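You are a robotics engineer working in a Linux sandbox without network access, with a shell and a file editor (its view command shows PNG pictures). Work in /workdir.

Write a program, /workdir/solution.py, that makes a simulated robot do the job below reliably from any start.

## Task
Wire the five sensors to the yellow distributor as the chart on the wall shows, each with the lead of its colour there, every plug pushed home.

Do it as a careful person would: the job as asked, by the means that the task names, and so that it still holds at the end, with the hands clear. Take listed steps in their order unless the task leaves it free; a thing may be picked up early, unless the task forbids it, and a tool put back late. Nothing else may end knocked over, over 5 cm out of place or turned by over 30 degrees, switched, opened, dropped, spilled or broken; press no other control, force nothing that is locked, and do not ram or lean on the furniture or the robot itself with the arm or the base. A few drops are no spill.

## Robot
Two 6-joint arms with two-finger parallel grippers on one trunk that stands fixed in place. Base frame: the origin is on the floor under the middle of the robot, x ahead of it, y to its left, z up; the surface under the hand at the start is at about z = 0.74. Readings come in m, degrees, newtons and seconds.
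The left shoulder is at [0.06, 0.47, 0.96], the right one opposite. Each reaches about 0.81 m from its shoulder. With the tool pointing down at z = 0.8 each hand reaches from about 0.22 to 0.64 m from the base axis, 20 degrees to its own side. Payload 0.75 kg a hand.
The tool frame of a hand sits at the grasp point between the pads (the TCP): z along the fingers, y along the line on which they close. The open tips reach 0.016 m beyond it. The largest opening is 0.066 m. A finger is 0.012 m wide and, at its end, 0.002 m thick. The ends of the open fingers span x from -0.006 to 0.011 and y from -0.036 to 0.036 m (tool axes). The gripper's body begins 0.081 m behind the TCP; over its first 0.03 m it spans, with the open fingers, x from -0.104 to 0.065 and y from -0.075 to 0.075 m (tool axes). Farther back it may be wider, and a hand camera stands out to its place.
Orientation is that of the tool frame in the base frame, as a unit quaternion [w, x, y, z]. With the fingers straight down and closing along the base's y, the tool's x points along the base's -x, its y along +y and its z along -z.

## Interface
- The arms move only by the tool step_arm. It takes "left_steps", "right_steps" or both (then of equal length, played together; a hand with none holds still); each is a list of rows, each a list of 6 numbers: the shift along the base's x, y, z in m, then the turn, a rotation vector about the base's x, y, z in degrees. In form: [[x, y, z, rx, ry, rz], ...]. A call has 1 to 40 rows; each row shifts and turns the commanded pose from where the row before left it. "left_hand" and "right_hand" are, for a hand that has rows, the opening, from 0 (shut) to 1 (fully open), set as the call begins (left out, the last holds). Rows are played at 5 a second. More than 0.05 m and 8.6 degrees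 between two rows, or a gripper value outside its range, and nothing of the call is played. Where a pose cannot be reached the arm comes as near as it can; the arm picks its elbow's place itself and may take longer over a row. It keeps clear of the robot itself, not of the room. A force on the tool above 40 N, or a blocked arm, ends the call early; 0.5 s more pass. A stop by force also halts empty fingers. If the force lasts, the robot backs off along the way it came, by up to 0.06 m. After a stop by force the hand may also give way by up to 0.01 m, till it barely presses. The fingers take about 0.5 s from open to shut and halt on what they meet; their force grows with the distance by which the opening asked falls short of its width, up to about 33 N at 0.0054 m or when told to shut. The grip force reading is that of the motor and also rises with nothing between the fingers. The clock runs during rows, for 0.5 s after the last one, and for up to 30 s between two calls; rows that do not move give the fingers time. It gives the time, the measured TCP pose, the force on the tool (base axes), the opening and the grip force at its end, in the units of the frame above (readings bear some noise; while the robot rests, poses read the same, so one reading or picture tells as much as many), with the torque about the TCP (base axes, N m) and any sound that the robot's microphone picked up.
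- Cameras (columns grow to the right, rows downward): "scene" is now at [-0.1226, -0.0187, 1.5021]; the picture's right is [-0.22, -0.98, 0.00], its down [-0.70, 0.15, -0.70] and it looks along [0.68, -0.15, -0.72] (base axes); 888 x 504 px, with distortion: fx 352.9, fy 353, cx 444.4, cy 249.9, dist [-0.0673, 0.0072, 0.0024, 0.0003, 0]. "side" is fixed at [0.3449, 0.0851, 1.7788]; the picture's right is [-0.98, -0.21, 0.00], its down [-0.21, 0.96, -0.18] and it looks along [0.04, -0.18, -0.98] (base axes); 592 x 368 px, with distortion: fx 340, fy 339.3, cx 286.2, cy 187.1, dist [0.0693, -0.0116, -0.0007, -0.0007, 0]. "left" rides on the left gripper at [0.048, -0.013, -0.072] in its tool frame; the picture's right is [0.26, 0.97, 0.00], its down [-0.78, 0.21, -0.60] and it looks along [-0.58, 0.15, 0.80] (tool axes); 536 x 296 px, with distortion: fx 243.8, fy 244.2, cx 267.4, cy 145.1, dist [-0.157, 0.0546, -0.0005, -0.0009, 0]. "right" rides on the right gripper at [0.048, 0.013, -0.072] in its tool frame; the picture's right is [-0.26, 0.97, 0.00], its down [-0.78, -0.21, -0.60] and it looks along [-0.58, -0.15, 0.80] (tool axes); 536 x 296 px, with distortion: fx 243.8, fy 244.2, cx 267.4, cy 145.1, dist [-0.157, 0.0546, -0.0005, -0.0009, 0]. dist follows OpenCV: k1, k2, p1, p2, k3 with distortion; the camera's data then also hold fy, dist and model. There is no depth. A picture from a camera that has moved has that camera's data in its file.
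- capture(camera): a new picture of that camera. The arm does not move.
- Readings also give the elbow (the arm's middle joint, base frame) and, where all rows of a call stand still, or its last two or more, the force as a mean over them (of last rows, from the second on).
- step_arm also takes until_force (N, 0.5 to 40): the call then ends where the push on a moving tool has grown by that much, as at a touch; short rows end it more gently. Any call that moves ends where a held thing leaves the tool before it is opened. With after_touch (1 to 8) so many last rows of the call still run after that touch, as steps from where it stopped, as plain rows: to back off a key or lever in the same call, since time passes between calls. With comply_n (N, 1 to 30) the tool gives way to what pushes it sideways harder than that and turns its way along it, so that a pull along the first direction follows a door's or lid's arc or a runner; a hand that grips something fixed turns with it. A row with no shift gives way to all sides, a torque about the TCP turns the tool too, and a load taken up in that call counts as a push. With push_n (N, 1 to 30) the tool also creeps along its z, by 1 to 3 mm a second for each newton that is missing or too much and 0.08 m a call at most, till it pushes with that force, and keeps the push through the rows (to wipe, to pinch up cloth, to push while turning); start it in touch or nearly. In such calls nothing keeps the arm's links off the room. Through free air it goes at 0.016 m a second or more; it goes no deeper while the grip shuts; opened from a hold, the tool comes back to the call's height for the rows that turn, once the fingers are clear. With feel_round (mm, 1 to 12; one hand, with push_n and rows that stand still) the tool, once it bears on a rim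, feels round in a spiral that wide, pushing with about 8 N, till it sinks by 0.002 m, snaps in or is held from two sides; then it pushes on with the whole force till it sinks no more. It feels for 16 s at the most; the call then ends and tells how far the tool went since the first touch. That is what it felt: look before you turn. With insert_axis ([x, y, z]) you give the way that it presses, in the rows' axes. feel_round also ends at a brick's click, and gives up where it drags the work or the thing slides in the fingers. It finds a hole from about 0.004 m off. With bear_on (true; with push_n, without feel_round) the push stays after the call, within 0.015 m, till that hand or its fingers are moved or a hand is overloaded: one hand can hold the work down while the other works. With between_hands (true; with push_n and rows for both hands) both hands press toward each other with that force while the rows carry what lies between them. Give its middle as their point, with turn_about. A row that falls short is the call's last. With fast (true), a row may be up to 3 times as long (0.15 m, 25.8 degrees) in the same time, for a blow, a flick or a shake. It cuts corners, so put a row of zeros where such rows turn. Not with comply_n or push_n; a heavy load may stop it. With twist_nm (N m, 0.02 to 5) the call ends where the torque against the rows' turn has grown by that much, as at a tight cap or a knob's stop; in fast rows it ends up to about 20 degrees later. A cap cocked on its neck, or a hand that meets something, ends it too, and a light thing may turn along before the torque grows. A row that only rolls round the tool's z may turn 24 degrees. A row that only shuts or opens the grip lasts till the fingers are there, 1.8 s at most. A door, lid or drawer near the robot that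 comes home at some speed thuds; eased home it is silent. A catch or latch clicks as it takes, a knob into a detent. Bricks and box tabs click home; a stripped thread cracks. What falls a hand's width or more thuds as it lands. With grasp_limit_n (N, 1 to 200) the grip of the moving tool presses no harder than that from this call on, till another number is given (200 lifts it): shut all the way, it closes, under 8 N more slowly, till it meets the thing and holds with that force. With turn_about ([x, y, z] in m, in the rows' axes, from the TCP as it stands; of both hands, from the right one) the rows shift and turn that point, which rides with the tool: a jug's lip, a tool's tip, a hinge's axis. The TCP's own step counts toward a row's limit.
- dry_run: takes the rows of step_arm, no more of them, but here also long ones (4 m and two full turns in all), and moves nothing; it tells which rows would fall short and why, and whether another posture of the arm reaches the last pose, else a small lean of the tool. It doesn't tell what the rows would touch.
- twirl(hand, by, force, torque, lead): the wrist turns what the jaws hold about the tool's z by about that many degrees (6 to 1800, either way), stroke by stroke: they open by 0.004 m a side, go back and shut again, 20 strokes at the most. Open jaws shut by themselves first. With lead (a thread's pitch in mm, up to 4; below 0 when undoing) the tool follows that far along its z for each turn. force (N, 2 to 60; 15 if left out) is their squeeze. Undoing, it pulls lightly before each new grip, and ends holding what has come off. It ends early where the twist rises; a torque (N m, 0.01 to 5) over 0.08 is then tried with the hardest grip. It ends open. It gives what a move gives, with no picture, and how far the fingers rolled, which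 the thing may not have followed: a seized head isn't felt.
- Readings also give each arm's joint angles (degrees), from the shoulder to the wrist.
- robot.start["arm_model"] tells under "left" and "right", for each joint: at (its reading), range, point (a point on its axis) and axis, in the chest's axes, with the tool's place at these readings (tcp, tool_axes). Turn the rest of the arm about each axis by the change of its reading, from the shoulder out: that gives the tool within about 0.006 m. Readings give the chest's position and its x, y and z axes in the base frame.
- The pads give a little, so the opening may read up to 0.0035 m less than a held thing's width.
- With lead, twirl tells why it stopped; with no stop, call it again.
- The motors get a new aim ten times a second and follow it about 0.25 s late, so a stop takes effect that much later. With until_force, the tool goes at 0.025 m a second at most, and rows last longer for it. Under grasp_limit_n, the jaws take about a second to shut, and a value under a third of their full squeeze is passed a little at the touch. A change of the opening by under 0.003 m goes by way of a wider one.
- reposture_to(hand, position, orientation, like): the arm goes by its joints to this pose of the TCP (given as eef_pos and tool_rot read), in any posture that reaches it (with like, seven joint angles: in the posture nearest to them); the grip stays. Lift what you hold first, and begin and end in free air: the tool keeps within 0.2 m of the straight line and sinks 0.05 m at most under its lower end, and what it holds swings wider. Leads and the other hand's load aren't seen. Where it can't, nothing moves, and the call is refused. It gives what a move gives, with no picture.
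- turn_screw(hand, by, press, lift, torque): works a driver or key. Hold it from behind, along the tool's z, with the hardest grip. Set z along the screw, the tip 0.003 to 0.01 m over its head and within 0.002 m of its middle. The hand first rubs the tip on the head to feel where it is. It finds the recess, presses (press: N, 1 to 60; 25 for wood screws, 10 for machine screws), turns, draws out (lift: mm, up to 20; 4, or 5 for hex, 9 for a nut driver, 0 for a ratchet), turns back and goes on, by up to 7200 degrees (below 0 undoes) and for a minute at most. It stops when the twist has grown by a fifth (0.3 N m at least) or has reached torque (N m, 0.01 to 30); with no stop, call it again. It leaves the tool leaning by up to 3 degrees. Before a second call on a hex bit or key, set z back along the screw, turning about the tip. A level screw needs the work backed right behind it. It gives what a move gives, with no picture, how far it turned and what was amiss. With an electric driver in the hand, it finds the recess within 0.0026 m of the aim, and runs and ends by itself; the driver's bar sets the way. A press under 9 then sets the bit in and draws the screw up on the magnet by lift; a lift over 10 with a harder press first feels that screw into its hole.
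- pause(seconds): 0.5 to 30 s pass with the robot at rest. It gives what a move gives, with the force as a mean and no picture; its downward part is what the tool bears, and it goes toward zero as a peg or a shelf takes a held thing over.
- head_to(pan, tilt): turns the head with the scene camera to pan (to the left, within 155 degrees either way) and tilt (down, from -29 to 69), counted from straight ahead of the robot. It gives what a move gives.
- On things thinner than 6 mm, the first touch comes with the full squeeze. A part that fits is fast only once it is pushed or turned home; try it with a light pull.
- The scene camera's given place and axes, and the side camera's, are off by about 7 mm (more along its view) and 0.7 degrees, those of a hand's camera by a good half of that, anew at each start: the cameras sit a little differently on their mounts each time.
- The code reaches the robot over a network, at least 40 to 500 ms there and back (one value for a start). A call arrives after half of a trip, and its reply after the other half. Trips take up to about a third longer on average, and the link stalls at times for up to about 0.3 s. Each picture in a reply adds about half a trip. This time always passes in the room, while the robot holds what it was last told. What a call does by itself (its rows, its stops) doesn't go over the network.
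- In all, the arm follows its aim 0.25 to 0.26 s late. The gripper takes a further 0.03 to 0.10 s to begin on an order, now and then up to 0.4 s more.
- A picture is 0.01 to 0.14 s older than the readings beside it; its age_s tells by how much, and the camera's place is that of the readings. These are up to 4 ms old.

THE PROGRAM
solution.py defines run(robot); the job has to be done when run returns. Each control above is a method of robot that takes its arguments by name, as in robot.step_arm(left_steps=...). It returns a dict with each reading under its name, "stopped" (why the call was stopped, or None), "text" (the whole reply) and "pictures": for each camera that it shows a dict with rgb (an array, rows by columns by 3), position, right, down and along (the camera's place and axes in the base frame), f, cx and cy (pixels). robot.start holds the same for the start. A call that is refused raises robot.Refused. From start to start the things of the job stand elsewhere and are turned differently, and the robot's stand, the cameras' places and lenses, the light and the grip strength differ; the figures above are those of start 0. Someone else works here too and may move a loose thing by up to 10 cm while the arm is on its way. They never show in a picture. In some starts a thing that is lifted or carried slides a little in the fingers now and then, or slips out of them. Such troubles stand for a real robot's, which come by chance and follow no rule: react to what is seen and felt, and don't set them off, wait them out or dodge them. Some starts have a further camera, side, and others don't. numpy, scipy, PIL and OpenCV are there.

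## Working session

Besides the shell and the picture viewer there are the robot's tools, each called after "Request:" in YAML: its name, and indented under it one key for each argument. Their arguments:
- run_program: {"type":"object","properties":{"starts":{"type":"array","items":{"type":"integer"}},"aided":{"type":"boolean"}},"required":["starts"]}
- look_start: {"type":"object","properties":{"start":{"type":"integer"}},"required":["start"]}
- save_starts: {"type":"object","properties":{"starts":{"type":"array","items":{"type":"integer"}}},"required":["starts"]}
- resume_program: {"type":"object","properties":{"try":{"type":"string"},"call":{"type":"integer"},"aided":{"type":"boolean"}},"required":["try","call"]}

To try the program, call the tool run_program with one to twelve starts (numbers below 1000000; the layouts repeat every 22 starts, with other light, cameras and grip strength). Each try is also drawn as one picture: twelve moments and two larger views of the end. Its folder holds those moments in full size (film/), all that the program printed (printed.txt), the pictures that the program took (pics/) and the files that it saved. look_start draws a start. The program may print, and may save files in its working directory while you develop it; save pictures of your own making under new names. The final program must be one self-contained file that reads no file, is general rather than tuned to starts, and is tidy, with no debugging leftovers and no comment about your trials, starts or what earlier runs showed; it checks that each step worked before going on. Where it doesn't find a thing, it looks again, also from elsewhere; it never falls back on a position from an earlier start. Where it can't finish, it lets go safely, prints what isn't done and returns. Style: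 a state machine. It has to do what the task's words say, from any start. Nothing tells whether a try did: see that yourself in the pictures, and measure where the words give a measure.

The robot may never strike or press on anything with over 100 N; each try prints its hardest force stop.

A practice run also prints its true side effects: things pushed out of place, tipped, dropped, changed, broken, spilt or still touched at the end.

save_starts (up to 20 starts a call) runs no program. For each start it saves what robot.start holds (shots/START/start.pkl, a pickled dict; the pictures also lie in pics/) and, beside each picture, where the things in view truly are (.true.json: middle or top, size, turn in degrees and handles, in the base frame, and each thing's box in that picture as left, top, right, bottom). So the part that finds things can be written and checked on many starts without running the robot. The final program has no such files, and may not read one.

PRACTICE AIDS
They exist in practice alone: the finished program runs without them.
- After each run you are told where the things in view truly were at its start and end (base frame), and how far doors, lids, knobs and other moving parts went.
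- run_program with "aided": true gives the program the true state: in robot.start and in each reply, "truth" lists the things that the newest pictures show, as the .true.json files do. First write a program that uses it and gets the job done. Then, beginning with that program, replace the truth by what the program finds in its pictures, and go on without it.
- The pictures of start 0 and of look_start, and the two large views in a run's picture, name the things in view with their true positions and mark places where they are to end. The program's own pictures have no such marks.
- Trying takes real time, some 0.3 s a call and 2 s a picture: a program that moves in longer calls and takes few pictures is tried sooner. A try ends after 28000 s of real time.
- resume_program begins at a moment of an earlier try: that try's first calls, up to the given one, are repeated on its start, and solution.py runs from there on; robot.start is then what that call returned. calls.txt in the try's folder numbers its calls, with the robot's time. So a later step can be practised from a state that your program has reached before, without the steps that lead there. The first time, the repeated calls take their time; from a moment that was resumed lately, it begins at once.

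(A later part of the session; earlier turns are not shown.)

```bash
cd /workdir; cat src/2_survey.py dev/rec.py dev/replay.py dev/devrun.py build.py; ls runs; nproc
```

```text
# ---------------------------------------------------------------- the room and the chart

# The leads' colours, relative to white paper.
LEAD_COLOURS = {"yellow": (0.95, 0.84, 0.25), "blue": (0.15, 0.42, 0.90), "orange": (1.0, 0.55, 0.20),
                "grey": (0.58, 0.60, 0.64), "black": (0.14, 0.14, 0.15)}


def yellow_bars(colours, points, step, least_width):
    """Middle and long direction of every solid yellow bar in a rectified picture."""
    red, green, blue = np.moveaxis(colours, -1, 0)
    mask = (np.minimum(red, green) > 1.7 * blue + 15) & (green > 0.66 * red) & (green < 1.12 * red)
    disc = cv2.getStructuringElement(cv2.MORPH_ELLIPSE, (int(least_width / step) | 1,) * 2)
    outlines = cv2.findContours(mask.astype(np.uint8), cv2.RETR_EXTERNAL, cv2.CHAIN_APPROX_NONE)[0]
    filled = cv2.drawContours(np.zeros(mask.shape, np.uint8), outlines, -1, 1, -1)
    solid = cv2.morphologyEx(cv2.morphologyEx(filled, cv2.MORPH_CLOSE, disc), cv2.MORPH_OPEN, disc)
    count, labels = cv2.connectedComponents(solid)
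    bars = []
    for label in range(1, count):
        bar = points[labels == label]
        spread, directions = np.linalg.eigh(np.cov(bar.T))
        along = directions[:, 2] * np.sign(directions[1, 2])
        bars.append((bar.mean(0), along * np.sqrt(12 * spread[2])))
    return bars


def find_distributor(view):
    """Middle and long side of the distributor's top, or None."""
    points = level_grid((0.22, -0.6), (0.72, 0.6), SOCKETS[0, 2] - 0.006, 0.002)
    bars = [bar for bar in yellow_bars(view.sample(points), points, 0.002, 0.022) if 0.16 < length(bar[1]) < 0.25]
    return min(bars, key=lambda bar: bar[0][0], default=None)


def find_table(view, panel_at):
    """Lower and upper corner of the green table top."""
    points = level_grid((0.15, panel_at[1] - 0.8), (panel_at[0] + 0.4, panel_at[1] + 0.8), TABLE_Z, 0.004)
    red, green, blue = np.moveaxis(view.sample(points), -1, 0)
    mask = ((green > 1.1 * red + 2) & (green > 1.05 * blue + 2)).astype(np.uint8)
    mask = cv2.morphologyEx(mask, cv2.MORPH_OPEN, np.ones((3, 3)))
    across, along = mask.sum(1), mask.sum(0)
    xs, ys = points[across > 0.4 * across.max(), 0, 0], points[0, along > 0.3 * along.max(), 1]
    return np.array([xs.min(), ys.min()]), np.array([xs.max(), ys.max()])


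def read_chart(view, wall_x, middle_y):
    """The wiring as {colour: (sensor, port)}, from the colours of the lines where they meet each symbol."""
    ys, zs = np.arange(middle_y - 0.35, middle_y + 0.35, 0.002), np.arange(0.85, 1.3, 0.002)
    points = grid([wall_x], ys, zs).reshape(len(ys), len(zs), 3)
    bars = [bar for bar in yellow_bars(view.sample(points), points, 0.002, 0.026) if 0.25 < length(bar[1]) < 0.35]
    if len(bars) != 1:
        return None
    middle, along = bars[0]
    left, down = along, np.cross(along, [1.0, 0.0, 0.0])

    def patch(across, below):
        spots = grid(across, below)
        colours = view.sample(middle + spots[:, :1] * left + spots[:, 1:] * down)
        return colours.reshape(len(across), len(below), 3).mean(1)

    paper = np.median(patch(np.linspace(-0.6, 0.6, 60), [0.11]), axis=0)

    def stub(across, below):
        profile = patch(across + np.linspace(-0.035, 0.035, 21), below) / paper
        return profile[length(profile - 1).argmax()]

    stubs = [stub(0.42 - 0.168 * i, np.linspace(0.10, 0.125, 4)) for i in range(6)]
    stubs += [stub(0.53 - 0.265 * i, np.linspace(0.375, 0.395, 4)) for i in range(5)]
    inks = 1 - np.array(list(LEAD_COLOURS.values()))
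    marks = 1 - np.array(stubs)
    strength = np.clip(marks @ inks.T / length(inks) ** 2, 0.75, 1.1)
    misfit = length(marks[:, None] - strength[..., None] * inks) ** 2
    gain = length(marks)[:, None] ** 2 - misfit
    colours = range(len(inks))
    ports = max(permutations(PORTS, len(inks)), key=lambda order: gain[order, colours].sum())
    sensors = max(permutations(SENSORS), key=lambda order: gain[order, colours].sum())
    if max(misfit[ports, colours].max(), misfit[sensors, colours].max()) > 0.12:
        return None
    return dict(zip(LEAD_COLOURS, zip(sensors, ports)))


# ---------------------------------------------------------------- sockets and calibration

RING_PATTERN = np.linspace(0.0006, 0.0074, 8)[:, None, None] * heading(np.arange(14) * np.pi / 7)


def ring_score(view, centres):
    """How much the picture round each level point looks like rings about a dark hole, from 0 to 1."""
    colours = view.sample(centres[..., None, None, :] + RING_PATTERN)
    rings = colours.mean(-2)
    weights = length(RING_PATTERN[:, 0]) / length(RING_PATTERN[:, 0]).sum()
    between = ((rings - (weights @ rings)[..., None, :]) ** 2).sum(-1) @ weights
    within = ((colours - rings[..., None, :]) ** 2).sum(-1).mean(-1) @ weights
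    brightness = rings.max(-1)
    return between / (between + within + 30) * (brightness[..., :2].mean(-1) < brightness[..., 3:7].mean(-1) - 3)


def centre_rings(view, centres, steps=(0.0008, 0.0004, 0.0002, 0.0001)):
    """Moves each point to the middle of the ring under it; gives the points and their scores."""
    index = np.arange(len(centres))
    for step in steps:
        trials = centres[:, None] + step * grid([-1, 0, 1], [-1, 0, 1], [0])
        scores = ring_score(view, trials)
        best = scores.argmax(1)
        centres, score = trials[index, best], scores[index, best]
    return centres, score * view.sees(centres[:, None] + RING_PATTERN[-1]).all(1)


def find_rings(view, sockets):
    """Rays to everything near the panel that looks like a socket."""
    points = level_grid(sockets.min(0) - 0.07, sockets.max(0) + 0.06, sockets[:, 2].mean(), 0.001)
    brightness = np.log(view.sample(points).max(-1) + 20)
    hole = (cv2.GaussianBlur(brightness, (0, 0), 3.5) - cv2.GaussianBlur(brightness, (0, 0), 1.3)) * view.sees(points)
    peaks = (hole == cv2.dilate(hole, np.ones((7, 7)))) & (hole > 0.02)
    if not peaks.any():
        return np.zeros((0, 3))
    centres, scores = centre_rings(view, points[peaks][np.argsort(-hole[peaks])[:200]])
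    best = np.argsort(-scores)[:20]
    return view.rays(centres[best[scores[best] > 0.4]])


def match_rings(seen, expected, distances):
    """Pairs (ring, socket) under the small shift, turn and scaling of the picture that explains most rings."""
    ahead = unit(expected.mean(0))
    right = unit(np.cross([0.0, 1.0, 0.0], ahead))

    def flat(rays):
        return (rays @ right + 1j * (rays @ np.cross(ahead, right))) / (rays @ ahead)

    rings, sockets = flat(seen), flat(expected)
    ring, socket = np.nonzero(np.abs(rings[:, None] - sockets) < 0.3)
    a, b = np.nonzero((ring[:, None] < ring) & (np.abs(sockets[socket][:, None] - sockets[socket]) > 0.2))
    scale = (rings[ring[a]] - rings[ring[b]]) / (sockets[socket[a]] - sockets[socket[b]])
    shift = rings[ring[a]] - scale * sockets[socket[a]]
    likely = (np.abs(scale - 1) < 0.25) & (np.abs(shift) < 0.24)
    if not likely.any():
        return []
    scale, shift = scale[likely], shift[likely]
    gaps = np.abs((scale[:, None] * sockets + shift[:, None])[..., None] - rings) * distances[:, None]
    best = (np.maximum(1 - (gaps.min(-1) / 0.008) ** 2, 0).sum(1) - 3 * np.abs(shift)).argmax()
    return [(gaps[best, k].argmin(), k) for k in range(len(sockets)) if gaps[best, k].min() < 0.007]


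@dataclass
class Sighting:
    """The rings seen in one picture of a hand's camera, with the readings at that moment."""
    side: str
    joints: np.ndarray
    mount: tuple
    rays: np.ndarray
    pairs: list = field(default_factory=list)


class Calibration:
    """The panel's place, and for each arm the errors of its joint readings and of its camera's mount."""

    ARM_SPREAD = np.array([0.02, 0.01, 0.01, 0.05, 0.05, 0.05] + [0.006] * 3 + [0.003, 0.003, 0.005] + [0.003] * 6)
    SPREAD = np.concatenate([[0.03, 0.03, 0.001, 0.04], ARM_SPREAD, ARM_SPREAD])

    def __init__(self, panel_at, panel_yaw):
        self.guess = np.concatenate([panel_at[:2], [0.0, panel_yaw], np.zeros(2 * len(self.ARM_SPREAD))])
        self.values = self.guess.copy()
        self.sightings = []

    @staticmethod
    def arm_errors(side, values):
        """Joint offsets, the camera's turn, the camera's shift and joint slopes."""
        return np.split(values[4:].reshape(2, -1)[SIDES.index(side)], [6, 9, 12])

    def joint_errors(self, side, joints, values=None):
        offsets, _, _, slopes = self.arm_errors(side, self.values if values is None else values)
        return offsets + slopes * (joints - (JOINT_MIN + JOINT_MAX) / 2)

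    def from_panel(self, points, values=None):
        values = self.values if values is None else values
        return values[:3] + points @ rot_z(values[3]).T

    def to_panel(self, points):
        return (points - self.values[:3]) @ rot_z(self.values[3])

    def camera(self, side, joints, mount, values=None):
        """True place and axes of a hand's camera, from the joint readings and its stated mount."""
        _, turn_error, shift_error, _ = self.arm_errors(side, self.values if values is None else values)
        tcp, axes, _ = forward(side, joints + self.joint_errors(side, joints, values))
        place, turn = mount
        return tcp + axes @ (place + turn @ shift_error), axes @ turn @ Rotation.from_rotvec(turn_error).as_matrix()

    def expected(self, sighting, values=None):
        place, axes = self.camera(sighting.side, sighting.joints, sighting.mount, values)
        local = (self.from_panel(SOCKETS, values) - place) @ axes
        return unit(local), length(local)

    def misses(self, sightings, values):
        """By how much each ray passes its socket, in metres."""
        misses = []
        for sighting in sightings:
            rings, sockets = np.transpose(sighting.pairs)
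            rays, distances = self.expected(sighting, values)
            misses.append((sighting.rays[rings] - rays[sockets]) * distances[sockets, None])
        return np.concatenate(misses)

    def solve(self, tolerances):
        sightings = [sighting for sighting in self.sightings if sighting.pairs]
        for tolerance in tolerances if sightings else ():
            miss = self.misses(sightings, self.values)
            slopes = np.stack([self.misses(sightings, self.values + 1e-4 * step) - miss
                               for step in np.diag(self.SPREAD)], -1).reshape(miss.size, -1) / 1e-4
            weights = np.repeat(1 / (1 + (length(miss) / tolerance) ** 2) ** 2, 3) / 0.0005 ** 2
            normal = slopes.T @ (weights[:, None] * slopes) + np.eye(len(self.values))
            pull = slopes.T @ (weights * miss.ravel()) + (self.values - self.guess) / self.SPREAD
            self.values = self.values - self.SPREAD * np.linalg.solve(normal, pull)

    def add(self, sighting):
        """Takes one more picture into account, and matches all pictures anew under the better estimate."""
        self.sightings.append(sighting)
        for each in self.sightings:
            pairs = match_rings(each.rays, *self.expected(each)) if len(each.rays) >= 5 else []
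            sensors = sum(socket in SENSORS for _, socket in pairs)
            each.pairs = pairs if len(pairs) >= 5 and 0 < sensors < len(pairs) else []
        self.solve([0.05, 0.02, 0.006, 0.003, 0.0015, 0.0015])

    def agreeing(self, side):
        """How many pictures of this arm agree with the estimate."""
        return sum(np.median(length(self.misses([sighting], self.values))) < 0.001
                   for sighting in self.sightings if sighting.side == side and sighting.pairs)
import pickle as _pk, time as _tm, traceback as _tb, builtins as _bi, re as _re, datetime as _dt
np.set_printoptions(precision=3,suppress=True,linewidth=200)
_log=None; _rec=None; WALL_LIMIT=1500
def _now(): return _dt.datetime.now().timestamp()
_t0=_now()
class _Out(BaseException): pass
def print(*a):
    s=' '.join(map(str,a)); s=_re.sub(r'np\.\w+\(([^()]*)\)',r'\1',s).replace('array','').replace('tip=','').replace('direction=','')
    s=_re.sub(r'(\d\.\d{3})\d+',r'\1',s); s=_re.sub(r' +',' ',s)
    _bi.print('[%d %.0f]'%(len(_rec.log),_rec.clock),s,file=_log,flush=True)
class Rec:
    def __init__(s,r): s.r=r; s.start=r.start; s.Refused=r.Refused; s.log=[]; s.clock=0; s.truth=r.start.get('truth'); s.extra={}
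    def __getattr__(s,n):
        def f(**k):
            if _now()-_t0>WALL_LIMIT or s.clock>2*WALL_LIMIT or len(s.log)>1500: raise _Out()
            r=getattr(s.r,n)(**k); s.clock=r.get('clock',s.clock); s.truth=r.get('truth',s.truth)
            s.log.append((n,k,{a:b for a,b in r.items() if a!='pictures'}))
            x=' | '.join(l for l in r['text'].split('\n') if not l.startswith(('clock','left_','right_','chest','head pan','left joints','right joints')))
            x=x.replace('; the commanded pose is now the measured one','').replace(' hand)',')').replace('tool went since the first touch','went').replace('approached as far as the arm can','')
            if n=='step_arm' and x and 'changed by as much' not in x: print('     >',x[:300])
            return r
        return f
def recorded(fn):
    def run(robot):
        global _log,_rec
        _log=open('log.txt','w'); _rec=Rec(robot)
        try: fn(_rec); print('END')
        except _Out: print('WATCHDOG')
        except Exception: _tb.print_exc(file=_log); _bi.print('CRASH')
        finally:
            print('wall %.0f cpu %.0f'%(_now()-_t0,_tm.process_time())); _pk.dump((_rec.log,_rec.extra),open('log.pkl','wb'))
    return run
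"offline access to a recorded run"
import sys,pickle,json,glob,os; sys.path.insert(0,'/workdir/dev'); sys.path.insert(0,'/workdir')
import cv2,numpy as np
from montage import montage
np.set_printoptions(precision=2,suppress=True,linewidth=190)
def load(run):
    "yields (index, camera, picture dict, readings, truth)"
    log,extra=pickle.load(open(f'/workdir/runs/{run}/log.pkl','rb'))
    files=sorted(f for f in glob.glob(f'/workdir/runs/{run}/pics/*.png') if not os.path.basename(f).startswith('000')); out=[]; s=None
    files.sort(key=lambda f:int(os.path.basename(f).split('_')[0]))
    for i,(n,k,r) in enumerate(log):
        if 'left_eef_pos' in r: s=r
        if n=='capture':
            f=files[len(out)]; assert k['camera'] in f,(f,k)
            out.append(dict(i=i+1,cam=k['camera'],file=f,readings=s,truth=r.get('truth')))
    return out,log,extra
def pic(f):
    d=json.load(open(f[:-4]+'.json')); d['rgb']=cv2.imread(f)[...,::-1].copy(); return d
class Fake:
    Refused=Exception
    def __init__(s,shot): s.shot=shot; s.start=shot['readings']
    def capture(s,camera): return {'pictures':{camera:pic(s.shot['file'])}}
def goto(cell,shot): cell.robot=Fake(shot); cell.readings=shot['readings']
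def bgr(a): return np.clip(a,0,255).astype(np.uint8)[...,::-1].copy()
def draw(v,plug,size=70,scale=3,text=''):
    import main
    w,P,N=main.plug_outline(); F=main.plug_frame(v,plug.tip[None],plug.direction[None])[0]; px=v.pixels(plug.tip+P.reshape(-1,3)@F)
    c=v.pixels(plug.at(0.024)); half=max(size*0.25,0.034*v.focal[0]/np.linalg.norm(plug.at(0.024)-v.position)); k=size*scale/2/half
    A=np.array([[k,0,size*scale/2-k*c[0]],[0,k,size*scale/2-k*c[1]]]); im=cv2.warpAffine(bgr(255*(v.image/255)**0.8),A,(size*scale,)*2,flags=cv2.INTER_CUBIC)
    for p in px@A[:,:2].T+A[:,2]: cv2.circle(im,(int(p[0]*16),int(p[1]*16)),10,(255,0,255),-1,cv2.LINE_AA,4)
    cv2.putText(im,text,(2,11),0,.38,(0,0,255)); return im
MOST_SETBACKS=10
def _wrap(name):
    f=getattr(Job,name)
    def g(self,*a):
        print('==',name,self.colour,self.socket,'' if name!='choose' else 'wall %.0f cpu %.0f'%(_now()-_t0,_tm.process_time()))
        _rec.extra.setdefault('states',[]).append((len(_rec.log),name,self.colour,self.socket,self.anchor,dict(self.room.plugged) if self.room else {},self.cell.calibration.values.copy(),self.held and (self.held.tip,self.held.direction)))
        if self.room: _rec.extra['room']=(self.room.low,self.room.high); _rec.extra['guess']=self.cell.calibration.guess
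        r=f(self,*a)
        if name in('release','hand_on') and _rec.truth and self.colour:
            print('   truth',[(t['centre'],t.get('yaw'),t.get('tilt')) for t in _rec.truth if t['name']==self.colour+' plug'])
        if name=='calibrate': print(self.cell.calibration.values[:4],[self.cell.calibration.agreeing(s) for s in SIDES],len(self.cell.calibration.sightings))
        return r
    g.__name__=name
    setattr(Job,name,g)
for _n in ('survey calibrate choose find plan take reseat hand_on carry insert release unplug inspect press recover'.split()): _wrap(_n)
run=recorded(run)
import glob,sys
src=''.join(open(f).read() for f in sorted(glob.glob('/workdir/src/[0-9]*.py')))
open('/workdir/dev/main.py','w').write(src)
if len(sys.argv)>1:
    extra='' if sys.argv[1]=='final' else ''.join('\n\n'+open(f'/workdir/dev/{a}.py').read() for a in sys.argv[1:])
    open('/workdir/solution.py','w').write(src+extra)
003_start0
004_start0
005_start0
006_start0
006_start1
006_start18
007_start0
007_start1
008_start0
008_start18
009_start0
009_start1
010_start0
010_start1
010_start12
010_start18
010_start3
010_start7
2
```

```bash
cd /workdir; grep -v "stops so far" runs/010_start0/log.txt | cut -c1-220 | head -260
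```

```text
[0 0] == survey None None 
[4 7] == calibrate None None 
[57 104] [ 0.378 -0.098 -0. -0.022] [7, 7] 17
[57 104] == choose None None wall 83 cpu 6
[59 105] options [('yellow', 6, 3.38), ('yellow', 2, 1.49), ('blue', 7, 3.39), ('blue', 0, 3.05), ('orange', 8, 3.38), ('orange', 4, 2.92), ('grey', 9, 3.6), ('grey', 1, 3.0), ('black', 10, 2.98), ('black', 5, 2.0)]
[59 105] == find grey 9 
[61 110] seen [ 0.239 -0.284] [(([ 0.243, -0.329]), 0.61), (([ 0.235, -0.283]), 0.57), (([ 0.255, -0.324]), 0.35), (([ 0.247, -0.278]), 0.27)]
[61 110] == plan grey 9 
[61 110] == take grey 9 
[61 110] take right [42. 0.] False Plug(([ 0.219, -0.332, 0.746]), ([-0.988, -0.153, -0.007]), score=0.894) carry
[63 112] near [(1.06, 0.51), (1.06, 0.51), (0.88, 0.35)]
[67 117] near [(1.03, 0.56), (1.01, 0.56), (0.84, 0.34)]
[67 117] grip error [-0.316 0.184 0.258] 1.791 4.634
[68 119] width 0.010
[68 119] == carry grey 9 
[68 119] carry 0.0 1.0 [ 37.42 -12.051 5.832 -99.419 -23.526 126.462]
[68 119] landing Plug(([ 0.253, -0.319, 0.746]), ([-0.616, -0.788, 0. ]), score=2.195)
[71 134] == insert grey 9 
[72 134] hover [22.281 1.231 22.377] [0.765 0.01 0.643] 1.669 0.0 1.0
[74 136] low look [0.039 0.026 0.192] [ 0 1 2 9 10]
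[76 139]  depth [0.59 0.265 4.381] [-3.0, -4.5, 3.8]
[77 140]  depth [1.78 0.806 1.167] [-1.4, 0.0, 0.2]
[78 158]  > the right went: [-0.000, -0.001, -0.000]
[78 158]  depth [2.485 0.137 0.168] [0.1, 4.3, 12.6]
[80 159] hover [21.818 1.11 22.455] [0.745 0.015 0.666] 1.559 0.0 1.0
[83 162] low look [ 0.053 -0.151 0.237] [ 0 1 2 9 10]
[84 164]  depth [0.256 0.207 4.008] [-3.2, -3.7, 3.4]
[85 166]  depth [0.667 0.381 1.303] [-1.6, -1.7, 1.1]
[86 183]  > the right went: [-0.000, -0.001, -0.000]
[86 183]  depth [ 0.994 -0.912 0.675] [4.4, 4.9, 11.0]
[88 184] hover [21.627 0.945 22.384] [0.75 0.017 0.662] 1.411 0.0 1.0
[91 188] low look [-0.244 -0.137 0.287] [ 0 1 2 9 10]
[92 190]  depth [0.361 0.483 4.465] [-2.8, -3.3, 3.5]
[93 191]  depth [0.463 0.666 1.159] [-1.0, -2.2, 1.1]
[94 204]  > the right went: [-0.004, -0.001, -0.007] | stopped in row 3 (right): it sank and bears again, or is held from two sides
[94 204]  depth [-4.078 -0.052 -5.8 ] [-0.5, -0.8, 0.6]
[95 207]  > the right went: [0.000, 0.000, -0.002] | heard: snap | stopped in row 3 (right): it sank and bears again, or is held from two sides
[95 207]  depth [-3.965 0.396 -8.828] [-1.7, -1.0, 2.9]
[95 207] == release grey 9 
[98 211]  truth [([0.293, -0.293, 0.748], 97.0, 98), ([0.369, -0.154, 0.787], -88.0, 0)]
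[98 211] == find grey 1 
[100 216] seen [ 0.268 -0.3 ] [(([ 0.297, -0.298]), 0.69), (([ 0.309, -0.296]), 0.33), (([ 0.359, -0.273]), 0.25), (([ 0.345, -0.281]), 0.22)]
[100 216] == plan grey 1 
[100 216] == take grey 1 
[100 216] take right [42. 0.] False Plug(([ 0.274, -0.304, 0.746]), ([-0.972, -0.233, 0.014]), score=0.897) carry
[102 222] near [(0.87, 0.67), (0.87, 0.67), (0.68, 0.36)]
[106 227] near [(0.95, 0.59), (0.97, 0.59), (0.8, 0.33)]
[106 227] grip error [-0.956 0.541 -0.564] 2.593 -2.167
[107 228] width 0.010
[107 228] == carry grey 1 
[107 228] carry 5.0 0.895 [ 25.537 -0.512 -18.41 -67.547 -40.011 82.301]
[108 235] == insert grey 1 
[109 235] hover [23.983 0.78 19.07 ] [ 0.824 -0.005 0.566] 1.436 5.0 0.281
[114 242] low look [-0.246 -0.164 0.385] [1 2 3]
[118 248]  depth [0.746 0.956 4.395] [-3.9, -3.9, 2.0]
[119 250]  depth [1.862 1.725 0.773] [-0.2, -1.4, 0.4]
[120 267]  > the right went: [0.000, -0.000, -0.000]
[120 267]  depth [3.936 1.83 0.089] [0.3, -2.0, 8.0]
[122 269] hover [23.96 0.799 17.962] [ 0.817 -0.004 0.577] 1.498 5.0 0.345
[125 272] low look [-0.405 -0.069 0.364] [1 2 3 4]
[129 279]  depth [-0.633 -1.327 2.974] [-4.4, -6.2, 3.8]
[130 280]  depth [1.213 0.726 1.051] [1.2, 1.6, -0.4]
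[131 298]  > the right went: [0.001, -0.001, -0.001]
[131 298]  depth [ 3.184 -0.727 -0.277] [-3.1, -5.7, 9.0]
[133 299] hover [24.972 0.631 15.581] [ 0.9 -0.023 0.436] 1.432 20.0 0.056
[137 305] low look [-0.088 -0.547 0.005] [0 1 2 3]
[138 307]  depth [-0.396 -0.27 3.367] [-5.3, -5.9, 3.2]
[139 308]  depth [ 3.009 1.951 -0.355] [1.7, 1.1, 0.2]
[140 326]  > the right went: [-0.001, -0.002, -0.001]
[140 326]  depth [ 2.693 -0.155 -2.146] [-7.8, -7.9, 17.9]
[141 333]  > the right went: [-0.002, -0.000, -0.005] | stopped in row 3 (right): it sank and bears again, or is held from two sides
[143 335] hover [23.927 0.882 14.612] [ 0.859 -0.021 0.511] 1.495 20.0 0.415
[146 339] low look [-0.158 -0.295 0.129] [0 1 2 3]
[150 345]  depth [-0.441 -1.042 3.084] [-2.5, -3.6, 1.3]
[151 347]  depth [-0.795 0.127 -2.038] [1.4, 1.4, -2.0]
[152 364]  > the right went: [-0.001, -0.000, -0.004]
[152 364]  depth [-1.384 -0.252 -6.343] [-8.8, -12.7, 18.6]
[153 381]  > the right went: [-0.000, -0.000, -0.000]
[154 383] Setback: the grey plug doesn't go in.
[154 383] == recover grey 1 
[161 403] == calibrate grey 1 
[161 403] [ 0.378 -0.098 -0. -0.022] [7, 7] 17
[161 403] == choose grey 1 wall 543 cpu 12
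[163 404] options [('yellow', 6, 3.38), ('yellow', 2, 1.46), ('blue', 7, 3.38), ('blue', 0, 3.03), ('orange', 8, 3.23), ('orange', 4, 2.93), ('grey', 1, 5.34), ('black', 10, 2.98), ('black', 5, 2.0)]
[163 404] == find grey 1 
[165 409] seen [ 0.274 -0.283] [(([ 0.272, -0.283]), 0.52), (([ 0.266, -0.273]), 0.34), (([ 0.307, -0.182]), 0.27), (([ 0.26 , -0.246]), 0.23)]
[165 409] == plan grey 1 
[165 409] == take grey 1 
[165 409] take right [ 42. -27.502] False Plug(([ 0.282, -0.304, 0.744]), ([ 0.402, -0.914, -0.051]), score=0.886) carry
[167 412] near [(0.89, 0.65), (0.97, 0.65), (0.84, 0.16)]
[172 418] near [(1.13, 0.68), (1.05, 0.63), (0.91, 0.18)]
[172 418] grip error [-1.967 -2.269 -8.531] 24.831 -4.414
[173 420] width 0.010
[173 420] == carry grey 1 
[173 420] carry 5.0 0.891 [ -2.833 2.891 -28.652 -31.086 -32.331 101.016]
[174 427] == insert grey 1 
[175 427] hover [22.372 -0.109 21.157] [ 0.806 -0.007 0.592] 1.221 5.0 0.415
[178 431] low look [-0.164 -0.176 0.027] [0 1 2 3 4]
[179 433]  depth [-0.112 -0.217 4.247] [-3.4, -5.4, 3.6]
[180 434]  depth [1.801 0.935 3.818] [1.2, 1.4, -0.9]
[181 446]  > the right went: [0.007, 0.000, -0.006] | stopped in row 3 (right): it sank and bears again, or is held from two sides
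[181 446]  depth [ 9.807 2.554 -2.72 ] [0.9, 2.5, 1.0]
[183 448] hover [17.588 0.825 11.034] [0.789 0.004 0.614] 1.235 5.0 0.178
[183 448] == reseat grey 1 
[183 448] reseat at Plug(([ 0.313, -0.349, 0.746]), ([-0.707, -0.707, 0. ]), score=0.087)
[189 462] near [(1.11, 0.76), (1.11, 0.75), (0.94, 0.23)]
[189 462] grip error [-2.302 -0.134 -0.155] 2.427 -4.436
[190 464] width 0.010
[190 464] == carry grey 1 
[190 464] carry 5.0 0.890 [ 21.024 -1.593 -17.526 -44.733 -41.264 92.874]
[191 471] == insert grey 1 
[192 471] hover [21.076 1.409 19.642] [0.717 0.011 0.697] 1.540 5.0 0.830
[196 476] low look [-0.02 -0.215 0.282] [0 1 2 3 4]
[200 483]  depth [-2.793 -1.834 1.704] [-5.3, -7.5, 2.5]
[201 484]  depth [-0.456 0.714 1.287] [1.5, 4.2, -0.5]
[202 502]  > the right went: [0.000, -0.000, -0.000]
[202 502]  depth [1.486 1.257 0.809] [-1.9, -2.6, 8.8]
[204 503] hover [20.615 1.165 21.015] [0.715 0.013 0.699] 1.501 5.0 0.837
[208 508] low look [-0.033 0.204 0.442] [0 1 2 3 4]
[212 515]  depth [0.075 1.816 2.928] [0.3, 0.1, 2.0]
[213 516]  depth [1.747 2.776 0.404] [1.6, 2.3, 0.6]
[214 534]  > the right went: [-0.000, -0.001, -0.000]
[214 534]  depth [ 2.693 2.826 -0.101] [-4.8, -4.7, 10.5]
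[216 535] hover [21.672 1.502 20.135] [0.753 0.026 0.657] 1.503 5.0 0.816
[220 540] low look [0.051 0.218 0.103] [0 1 2 3 4]
[221 542]  depth [ 0.154 -0.172 3.423] [-5.9, -7.2, 3.1]
[222 544]  depth [ 1.857 0.6 -0.197] [1.0, -0.5, 0.3]
[223 561]  > the right went: [-0.001, -0.000, -0.000]
[223 561]  depth [ 2.179 0.61 -0.851] [-3.2, -1.9, 15.3]
[225 563] hover [20.867 1.352 20.343] [0.716 0.017 0.697] 1.463 5.0 0.830
[230 569] low look [ 0.084 -0.022 0.291] [0 1 2 3 4]
[234 576]  depth [-0.091 -0.033 3.04 ] [-4.0, -5.1, 1.9]
[235 577]  depth [0.817 0.753 0.73 ] [-2.2, -4.6, 0.2]
[236 595]  > the right went: [-0.000, -0.000, -0.000]
[236 595]  depth [ 1.754 1.596 -0.089] [-1.3, 3.7, 12.4]
[237 596] Setback: the grey plug doesn't go in.
[237 596] == recover grey 1 
[244 615] == calibrate grey 1 
[244 615] [ 0.378 -0.098 -0. -0.022] [7, 7] 17
[244 615] == choose grey 1 wall 893 cpu 19
[246 616] options [('yellow', 6, 3.38), ('yellow', 2, 1.49), ('blue', 7, 3.39), ('blue', 0, 3.07), ('orange', 8, 3.38), ('orange', 4, 2.93), ('grey', 1, 4.65), ('black', 10, 2.97), ('black', 5, 1.99)]
[246 616] == find grey 1 
[248 621] seen [ 0.302 -0.196] [(([ 0.302, -0.192]), 0.56), (([ 0.289, -0.192]), 0.33), (([ 0.256, -0.16 ]), 0.3), (([ 0.271, -0.125]), 0.26)]
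[248 621] == plan grey 1 
[248 621] == take grey 1 
[248 621] take right [ 5.157 14.324] False Plug(([ 0.325, -0.192, 0.746]), ([0.998, 0.058, 0.014]), score=0.904) reseat
[250 627] near [(1.37, 0.64), (1.37, 0.65), (1.37, 0.64)]
[256 635] near [(1.36, 0.71), (1.37, 0.71), (1.37, 0.69)]
[256 635] grip error [-0.9 -0.965 -3.275] 14.881 1.978
[257 637] width 0.010
[257 637] == reseat grey 1 
[257 637] reseat at Plug(([ 0.285, -0.341, 0.746]), ([-0., -1., 0.]), score=0.052)
[263 651] near [(0.99, 0.07), (1.27, 0.19), (1.29, 0.11)]
[263 651] grip error [-2.318 1.383 5.982] 30.204 -2.957
[264 652]  > right hand out of reach, : row 3 (row 3: the arm would meet the robot's body; short by 0.004 m and 7.0 degrees)
[265 653]  > right hand out of reach, : row 1 (row 1: the arm would meet the robot's body; short by 0.006 m and 8.0 degrees)
[266 654]  > right hand out of reach, : row 1 (row 1: the arm would meet the robot's body; short by 0.005 m and 8.0 degrees)
[267 655]  > right hand out of reach, : row 1 (row 1: the arm would meet the robot's body; short by 0.005 m and 8.0 degrees)
[270 658] near [(1.28, 0.19), (1.41, 0.17), (1.45, 0.17)]
[270 658] grip error [-11.225 2.974 -5.202] 22.201 0.410
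[271 659]  > right hand out of reach, : row 1 (row 1: the arm would meet the robot's body; short by 0.007 m and 6.0 degrees)
[272 659]  > right hand out of reach, : row 1 (row 1: the arm would meet the robot's body; short by 0.008 m and 6.0 degrees)
[273 660]  > right hand out of reach, : row 1 (row 1: the arm would meet the robot's body; short by 0.006 m and 6.0 degrees)
[274 661]  > right hand out of reach, : row 1 (row 1: the arm would meet the robot's body; short by 0.007 m and 6.0 degrees)
[276 662] near [(1.5, 0.16), (1.4, 0.17)]
[276 662] grip error [-11.707 3.384 -7.502] 22.453 -0.245
[277 664] width 0.010
[277 664] == carry grey 1 
[277 664] carry 80.0 0.706 [-24.992 8.376 -37.958 99.521 -25.165 -75.113]
[278 665]  > right hand out of reach, : row 2 (row 2: the arm would meet the robot's body; short by 0.016 m and 0.0 degrees)
[278 665] == insert grey 1 
[279 665] hover [16.192 0.991 17.541] [ 0.698 -0.009 0.716] 1.400 80.0 0.725
[279 665] == reseat grey 1 
[279 665] reseat at Plug(([ 0.264, -0.359, 0.746]), ([-0.866, -0.5 , 0. ]), score=-0.150)
[285 676] near [(1.31, 0.16), (1.33, 0.16)]
[285 676] grip error [-9.537 2.968 -3.261] 21.216 -2.883
[289 683] Setback: the right hand met something.
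[289 683] == recover grey 1 
[292 690] == calibrate grey 1 
[292 690] [ 0.378 -0.098 -0. -0.022] [7, 7] 17
[292 690] == choose grey 1 wall 974 cpu 24
[294 692] options [('yellow', 6, 3.39), ('yellow', 2, 1.48), ('blue', 7, 3.39), ('blue', 0, 3.05), ('orange', 8, 3.37), ('orange', 4, 2.93), ('grey', 1, 4.63), ('black', 10, 2.97), ('black', 5, 2.0)]
[294 692] == find grey 1 
[296 696] seen [ 0.294 -0.341] [(([ 0.292, -0.343]), 0.47), (([ 0.29 , -0.331]), 0.43), (([ 0.278, -0.216]), 0.29), (([ 0.284, -0.286]), 0.22)]
[296 696] == plan grey 1 
[296 696] == take grey 1 
[296 696] take right [42. 0.] False Plug(([ 0.296, -0.364, 0.745]), ([ 0.207, -0.978, -0.014]), score=0.860) carry
[298 701] near [(1.44, 0.73), (1.43, 0.73), (1.44, 0.73)]
[303 708] near [(1.4, 0.79), (1.4, 0.79), (1.34, 0.78)]
[303 708] grip error [-2.83 0.788 -5.939] 1.446 3.844
[304 709] width 0.010
[304 709] == carry grey 1 
[304 709] carry 0.0 0.722 [ 3.237 10.795 -42.368 -31.026 -15.137 124.056]
[305 717] == insert grey 1 
[306 717] hover [22.676 0.21 24.071] [ 0.755 -0.016 0.656] 1.550 0.0 0.799
[308 718] low look [-0.133 -0.227 0.34 ] [1 2 3 4]
[312 725]  depth [-1.099 -0.506 1.887] [-5.3, -7.2, 3.5]
[313 726]  depth [0.306 0.458 0.476] [-0.8, 1.2, 0.5]
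[314 744]  depth [ 1.135 0.286 -0.343] [-1.0, 2.5, 12.3]
[316 745] hover [21.874 0.683 24.492] [0.759 0.002 0.651] 1.386 0.0 0.783
[319 749] low look [-0.188 0.217 0.117] [1 2 3 4]
[321 752]  depth [-0.341 0.148 3.455] [-5.0, -5.5, 3.1]
[322 753]  depth [-0.05 0.333 0.542] [-1.3, -0.4, 1.8]
[323 767]  depth [-3.076 -0.251 -8.586] [-1.0, -0.6, 1.9]
[324 785]  depth [-3.098 -0.979 -9.076] [4.1, -2.4, 6.2]
[324 785] == release grey 1 
[327 789]  truth [([0.48, -0.041, 0.786], -179.0, 15), ([0.368, -0.153, 0.788], -90.0, 3)]
[327 789] == choose grey 1 wall 1159 cpu 28
[330 794] options [('yellow', 6, 3.38), ('yellow', 2, 1.48), ('blue', 7, 3.39), ('blue', 0, 3.06), ('orange', 8, 3.38), ('orange', 4, 2.92), ('black', 10, 2.98), ('black', 5, 1.99)]
[330 794] == find blue 7 
[332 799] seen [0.395 0.243] [(([0.381, 0.205]), 0.88), (([0.403, 0.245]), 0.85), (([0.418, 0.236]), 0.23), (([0.391, 0.199]), 0.22)]
[332 799] == plan blue 7 
[332 799] == take blue 7 
[332 799] take left [42. 0.] False Plug(([0.381, 0.256, 0.746]), ([-0.904, 0.427, -0.006]), score=0.873) carry
[334 801] near [(1.34, 0.85), (1.34, 0.86), (0.96, 0.3)]
[339 807] near [(1.24, 0.79), (1.26, 0.55)]
[339 807] grip error [ 0.279 0.946 -0.557] 1.540 2.938
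[340 809] width 0.011
[340 809] == carry blue 7 
[340 809] carry -20.0 0.965 [-38.956 -20.822 29.047 76.959 -64.09 -97.354]
[340 809] landing Plug(([0.256, 0.123, 0.746]), ([-0.616, 0.788, 0. ]), score=1.994)
[343 823] == insert blue 7 
[344 823] hover [22.878 -0.195 27.195] [ 0.8 -0.012 0.6 ] 1.638 -20.0 0.947
[347 826] low look [-0.39 0.625 0.194] [0 3 4 5 6 7]
[351 833]  depth [0.137 0.882 2.076] [-1.3, 5.1, 2.2]
[352 834]  depth [ 0.718 -0.485 0.549] [1.9, -5.3, 0.1]
[353 847]  depth [-0.806 0.104 -6.004] [-1.2, 0.6, 0.9]
[354 854]  depth [ -0.531 -0.478 -10.39 ] [-0.9, 0.1, -0.4]
[354 854] == release blue 7 
[357 858]  truth [([0.37, -0.026, 0.79], -110.0, 3), ([0.256, 0.086, 0.75], -48.0, 72)]
[357 858] == find blue 0 
[359 863] seen [0.271 0.104] [(([0.265, 0.081]), 0.58), (([0.272, 0.068]), 0.21), (([0.309, 0.027]), 0.19), (([0.299, 0.037]), 0.16)]
[359 863] == plan blue 0 
[359 863] == take blue 0 
[359 863] take left [5.157 0. ] False Plug(([0.252, 0.098, 0.745]), ([-0.615, 0.788, -0.023]), score=0.865) reseat
[361 869] near [(1.21, 0.25), (1.2, 0.25)]
[366 876] near [(1.16, 0.89), (1.07, 0.88)]
[366 876] grip error [ 6.907 0.299 -2.912] 1.511 -10.270
[372 883] near [(1.38, 0.89), (1.21, 0.88)]
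[372 883] grip error [-1.472 -0.722 -2.91 ] 0.574 -14.010
[373 885] width 0.010
[373 885] == reseat blue 0 
[373 885] reseat at Plug(([0.489, 0.109, 0.746]), ([0.966, 0.259, 0. ]), score=0.046)
[380 901] near [(1.02, 0.6), (1.1, 0.51)]
[380 901] grip error [-5.77 -0.064 -2.185] 10.307 -1.796
[385 907] near [(0.92, 0.5), (0.95, 0.48)]
[385 907] grip error [-7.179 -0.384 -1.612] 12.507 -5.070
[390 913] near [(0.87, 0.43), (0.84, 0.42), (0.86, 0.04)]
[390 913] grip error [-0.481 1.527 -3.047] 2.986 -7.006
[391 915] width 0.010
[391 915] == carry blue 0 
[391 915] carry -25.0 0.623 [ 4.894 -10.244 2.275 -10.422 -37.079 -115.371]
[392 923] == insert blue 0 
[393 923] hover [18.087 -0.008 28.665] [ 0.428 -0.01 0.904] 1.420 -25.0 0.169
[396 927] low look [1.937 0.918 0.06 ] [0 2]
[400 933]  depth [-1.784 0.37 1.454] [0.2, 0.4, 1.2]
[401 934]  depth [-1.725 0.267 1.454] [-4.3, 4.0, 0.6]
[402 942]  depth [-0.156 -0.016 -6.066] [6.9, -9.5, 3.3]
[403 954]  depth [ 1.756 -0.779 -8.709] [0.0, 0.1, 0.6]
[403 954] == release blue 0 
```

```bash
cd /workdir; for s in 0 1 3 7 12 18; do echo "--- $s"; grep -v "stops so far" runs/010_start$s/log.txt | awk '/hover/{h=$0} /depth/{d=$0} /== release/{print $0, "|", d, "|", h}' | sed 's/\[[0-9]* [0-9]*\]//g; s/== release//' | cut -c1-200; done
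```

```text
--- 0
  grey 9  |   depth [-3.965 0.396 -8.828] [-1.7, -1.0, 2.9] |  hover [21.627 0.945 22.384] [0.75 0.017 0.662] 1.411 0.0 1.0
  grey 1  |   depth [-3.098 -0.979 -9.076] [4.1, -2.4, 6.2] |  hover [21.874 0.683 24.492] [0.759 0.002 0.651] 1.386 0.0 0.783
  blue 7  |   depth [ -0.531 -0.478 -10.39 ] [-0.9, 0.1, -0.4] |  hover [22.878 -0.195 27.195] [ 0.8 -0.012 0.6 ] 1.638 -20.0 0.947
  blue 0  |   depth [ 1.756 -0.779 -8.709] [0.0, 0.1, 0.6] |  hover [18.087 -0.008 28.665] [ 0.428 -0.01 0.904] 1.420 -25.0 0.169
--- 1
  yellow 6  |   depth [ -0.682 -0.49 -11.366] [-1.0, -1.6, 0.4] |  hover [26.056 1.194 26.674] [0.795 0.007 0.607] 1.488 25.0 0.755
  yellow 2  |   depth [ 0.095 -0.631 -10.771] [-1.6, 2.0, 1.8] |  hover [20.542 -0.569 22.187] [ 0.882 -0.005 0.471] 1.311 -14.999 0.089
  blue 7  |   depth [ -2.295 0.256 -10.047] [-1.5, 0.6, 1.2] |  hover [24.29 -0.012 24.213] [0.794 0.001 0.608] 1.363 -5.0 0.354
  blue 0  |   depth [-1.83 0.542 -9.994] [-1.4, 3.6, 0.4] |  hover [23.498 -0.016 23.863] [ 0.75 -0.015 0.662] 1.498 -14.999 0.776
  orange 4  |   depth [ -2.522 -0.205 -10.448] [-0.7, -0.1, 0.8] |  hover [22.598 1.163 23.909] [0.769 0.009 0.639] 1.457 0.0 1.0
  orange 8  |   depth [-1.441 -0.043 -9.75 ] [0.9, 1.9, 10.9] |  hover [25.353 1.007 26.221] [0.798 0.003 0.603] 1.608 -10.0 0.643
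  black 10  |   depth [-3.369 0.99 -9.666] [-0.9, 0.8, 1.4] |  hover [23.561 1.285 27.538] [0.785 0.011 0.62 ] 1.518 -14.999 0.936
  black 5  |   depth [ -0.042 0.534 -10.182] [-1.5, -2.2, 1.2] |  hover [25.125 0.238 29.889] [0.785 0.002 0.62 ] 1.637 75.0 1.0
--- 3
  grey 9  |   depth [-2.497 1.2 -9.322] [-4.5, 1.7, 9.0] |  hover [22.82 0.319 26.091] [0.767 0.002 0.642] 1.586 -10.0 1.0
  grey 1  |   depth [-1.168 0.499 -8.747] [-2.2, -3.3, 0.9] |  hover [25.886 -0.003 24.114] [0.691 0.001 0.723] 1.220 0.0 0.809
  black 10  |   depth [-1.504 0.22 -8.827] [-2.2, -2.1, 1.8] |  hover [19.277 -0.609 25.136] [ 0.757 -0.003 0.654] 1.653 -14.999 0.838
  black 5  |   depth [-2.991 1.105 -9.364] [-0.2, 0.8, 1.7] |  hover [20.7 -0.134 26.694] [0.771 0.003 0.637] 1.816 -25.0 1.0
  blue 7  |   depth [ -0.134 -0.83 -10.154] [-1.7, 0.6, 1.5] |  hover [23.07 0.131 25.808] [ 0.792 -0.003 0.61 ] 1.706 -25.0 0.581
--- 7
  grey 9  |   depth [-3.342 -0.309 -9.833] [-1.5, -0.5, 0.7] |  hover [22.571 0.83 24.806] [0.792 0.019 0.61 ] 1.376 0.0 1.0
  grey 1  |   depth [ -1.292 -1.139 -10.458] [0.1, 2.1, 3.0] |  hover [23.781 0.373 28.667] [ 0.654 -0. 0.757] 1.178 20.0 0.689
  blue 7  |   depth [-3.147 1.063 -9.815] [0.5, 5.4, 9.7] |  hover [23.455 -1.087 25.48 ] [ 0.776 -0.014 0.63 ] 1.736 0.0 1.0
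  yellow 6  |   depth [ -1.715 -3.153 -10.125] [2.6, 8.4, 8.9] |  hover [22.937 0.86 20.241] [0.889 0.007 0.458] 1.437 25.0 0.523
  black 10  |   depth [ -0.4 -0.301 -10.571] [-3.0, -1.6, 1.5] |  hover [22.943 -0.281 25.987] [ 0.821 -0.006 0.57 ] 1.442 5.0 0.713
--- 12
  grey 9  |   depth [ -0.51 -0.178 -11.964] [-2.8, 1.1, 2.3] |  hover [20.251 -1.242 28.587] [ 0.789 -0.025 0.613] 1.432 -5.0 0.982
  grey 1  |   depth [ -2.267 -0.469 -10.289] [-3.1, -7.7, 1.7] |  hover [19.625 -1.17 22.419] [ 0.85 -0.007 0.527] 1.648 -20.0 0.319
  yellow 6  |   depth [-3.221 -0.875 -9.34 ] [-1.4, -0.6, 1.6] |  hover [23.964 -0.669 24.678] [0.793 0.016 0.61 ] 1.525 5.0 0.919
  yellow 2  |   depth [-1.785 -2.059 -9.721] [-3.0, -0.9, 1.3] |  hover [26.598 -0.195 25.179] [0.788 0.01 0.616] 1.383 75.0 0.991
  blue 7  |   depth [ -0.098 1.372 -10.355] [-8.9, 2.9, 12.4] |  hover [22.072 -0.776 26.844] [ 0.781 -0.011 0.625] 1.632 -20.0 0.506
  blue 0  |   depth [-0.82 -0.02 -7.451] [-0.4, 1.3, 1.1] |  hover [22.44 -0.595 25.313] [0.694 0.006 0.72 ] 1.512 -10.0 0.428
  black 10  |   depth [-0.758 0.98 -9.109] [-1.1, -0.1, 3.4] |  hover [25.753 -0.333 28.803] [0.768 0.01 0.641] 1.764 -14.999 1.0
  black 10  |   depth [ -0.884 -1.311 -10.375] [-2.2, -2.1, 2.2] |  hover [22.35 -0.731 26.97 ] [ 0.77 -0.003 0.638] 1.828 70.0 0.904
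--- 18
  yellow 6  |   depth [ -3.186 -2.458 -11.09 ] [2.0, 4.4, 9.5] |  hover [22.862 -0.11 24.914] [0.753 0.007 0.658] 1.524 40.0 0.465
  yellow 2  |   depth [-1.321 0.295 -9.917] [1.3, -2.9, 10.5] |  hover [24.402 -0.844 23.642] [ 0.813 -0.027 0.581] 1.265 -10.0 0.754
  black 10  |   depth [-0.442 0.162 -9.783] [-0.9, 0.2, 2.3] |  hover [21.932 -0.49 27.816] [ 0.778 -0.009 0.629] 1.589 -40.0 0.376
  black 5  |   depth [ 0.075 -0.233 -11.03 ] [-2.4, -3.5, 1.4] |  hover [21.871 -0.448 26.475] [ 0.782 -0.001 0.623] 1.708 5.0 0.898
  blue 0  |   depth [-0.475 1.685 -9.759] [-2.0, 1.6, 1.3] |  hover [22.458 -0.471 27.198] [0.768 0. 0.641] 1.404 0.0 0.977
  blue 7  |   depth [ -0.532 0.318 -13.155] [-0.9, 1.5, 1.5] |  hover [21.08 0.127 31.825] [0.796 0.021 0.605] 1.390 20.0 0.957
```

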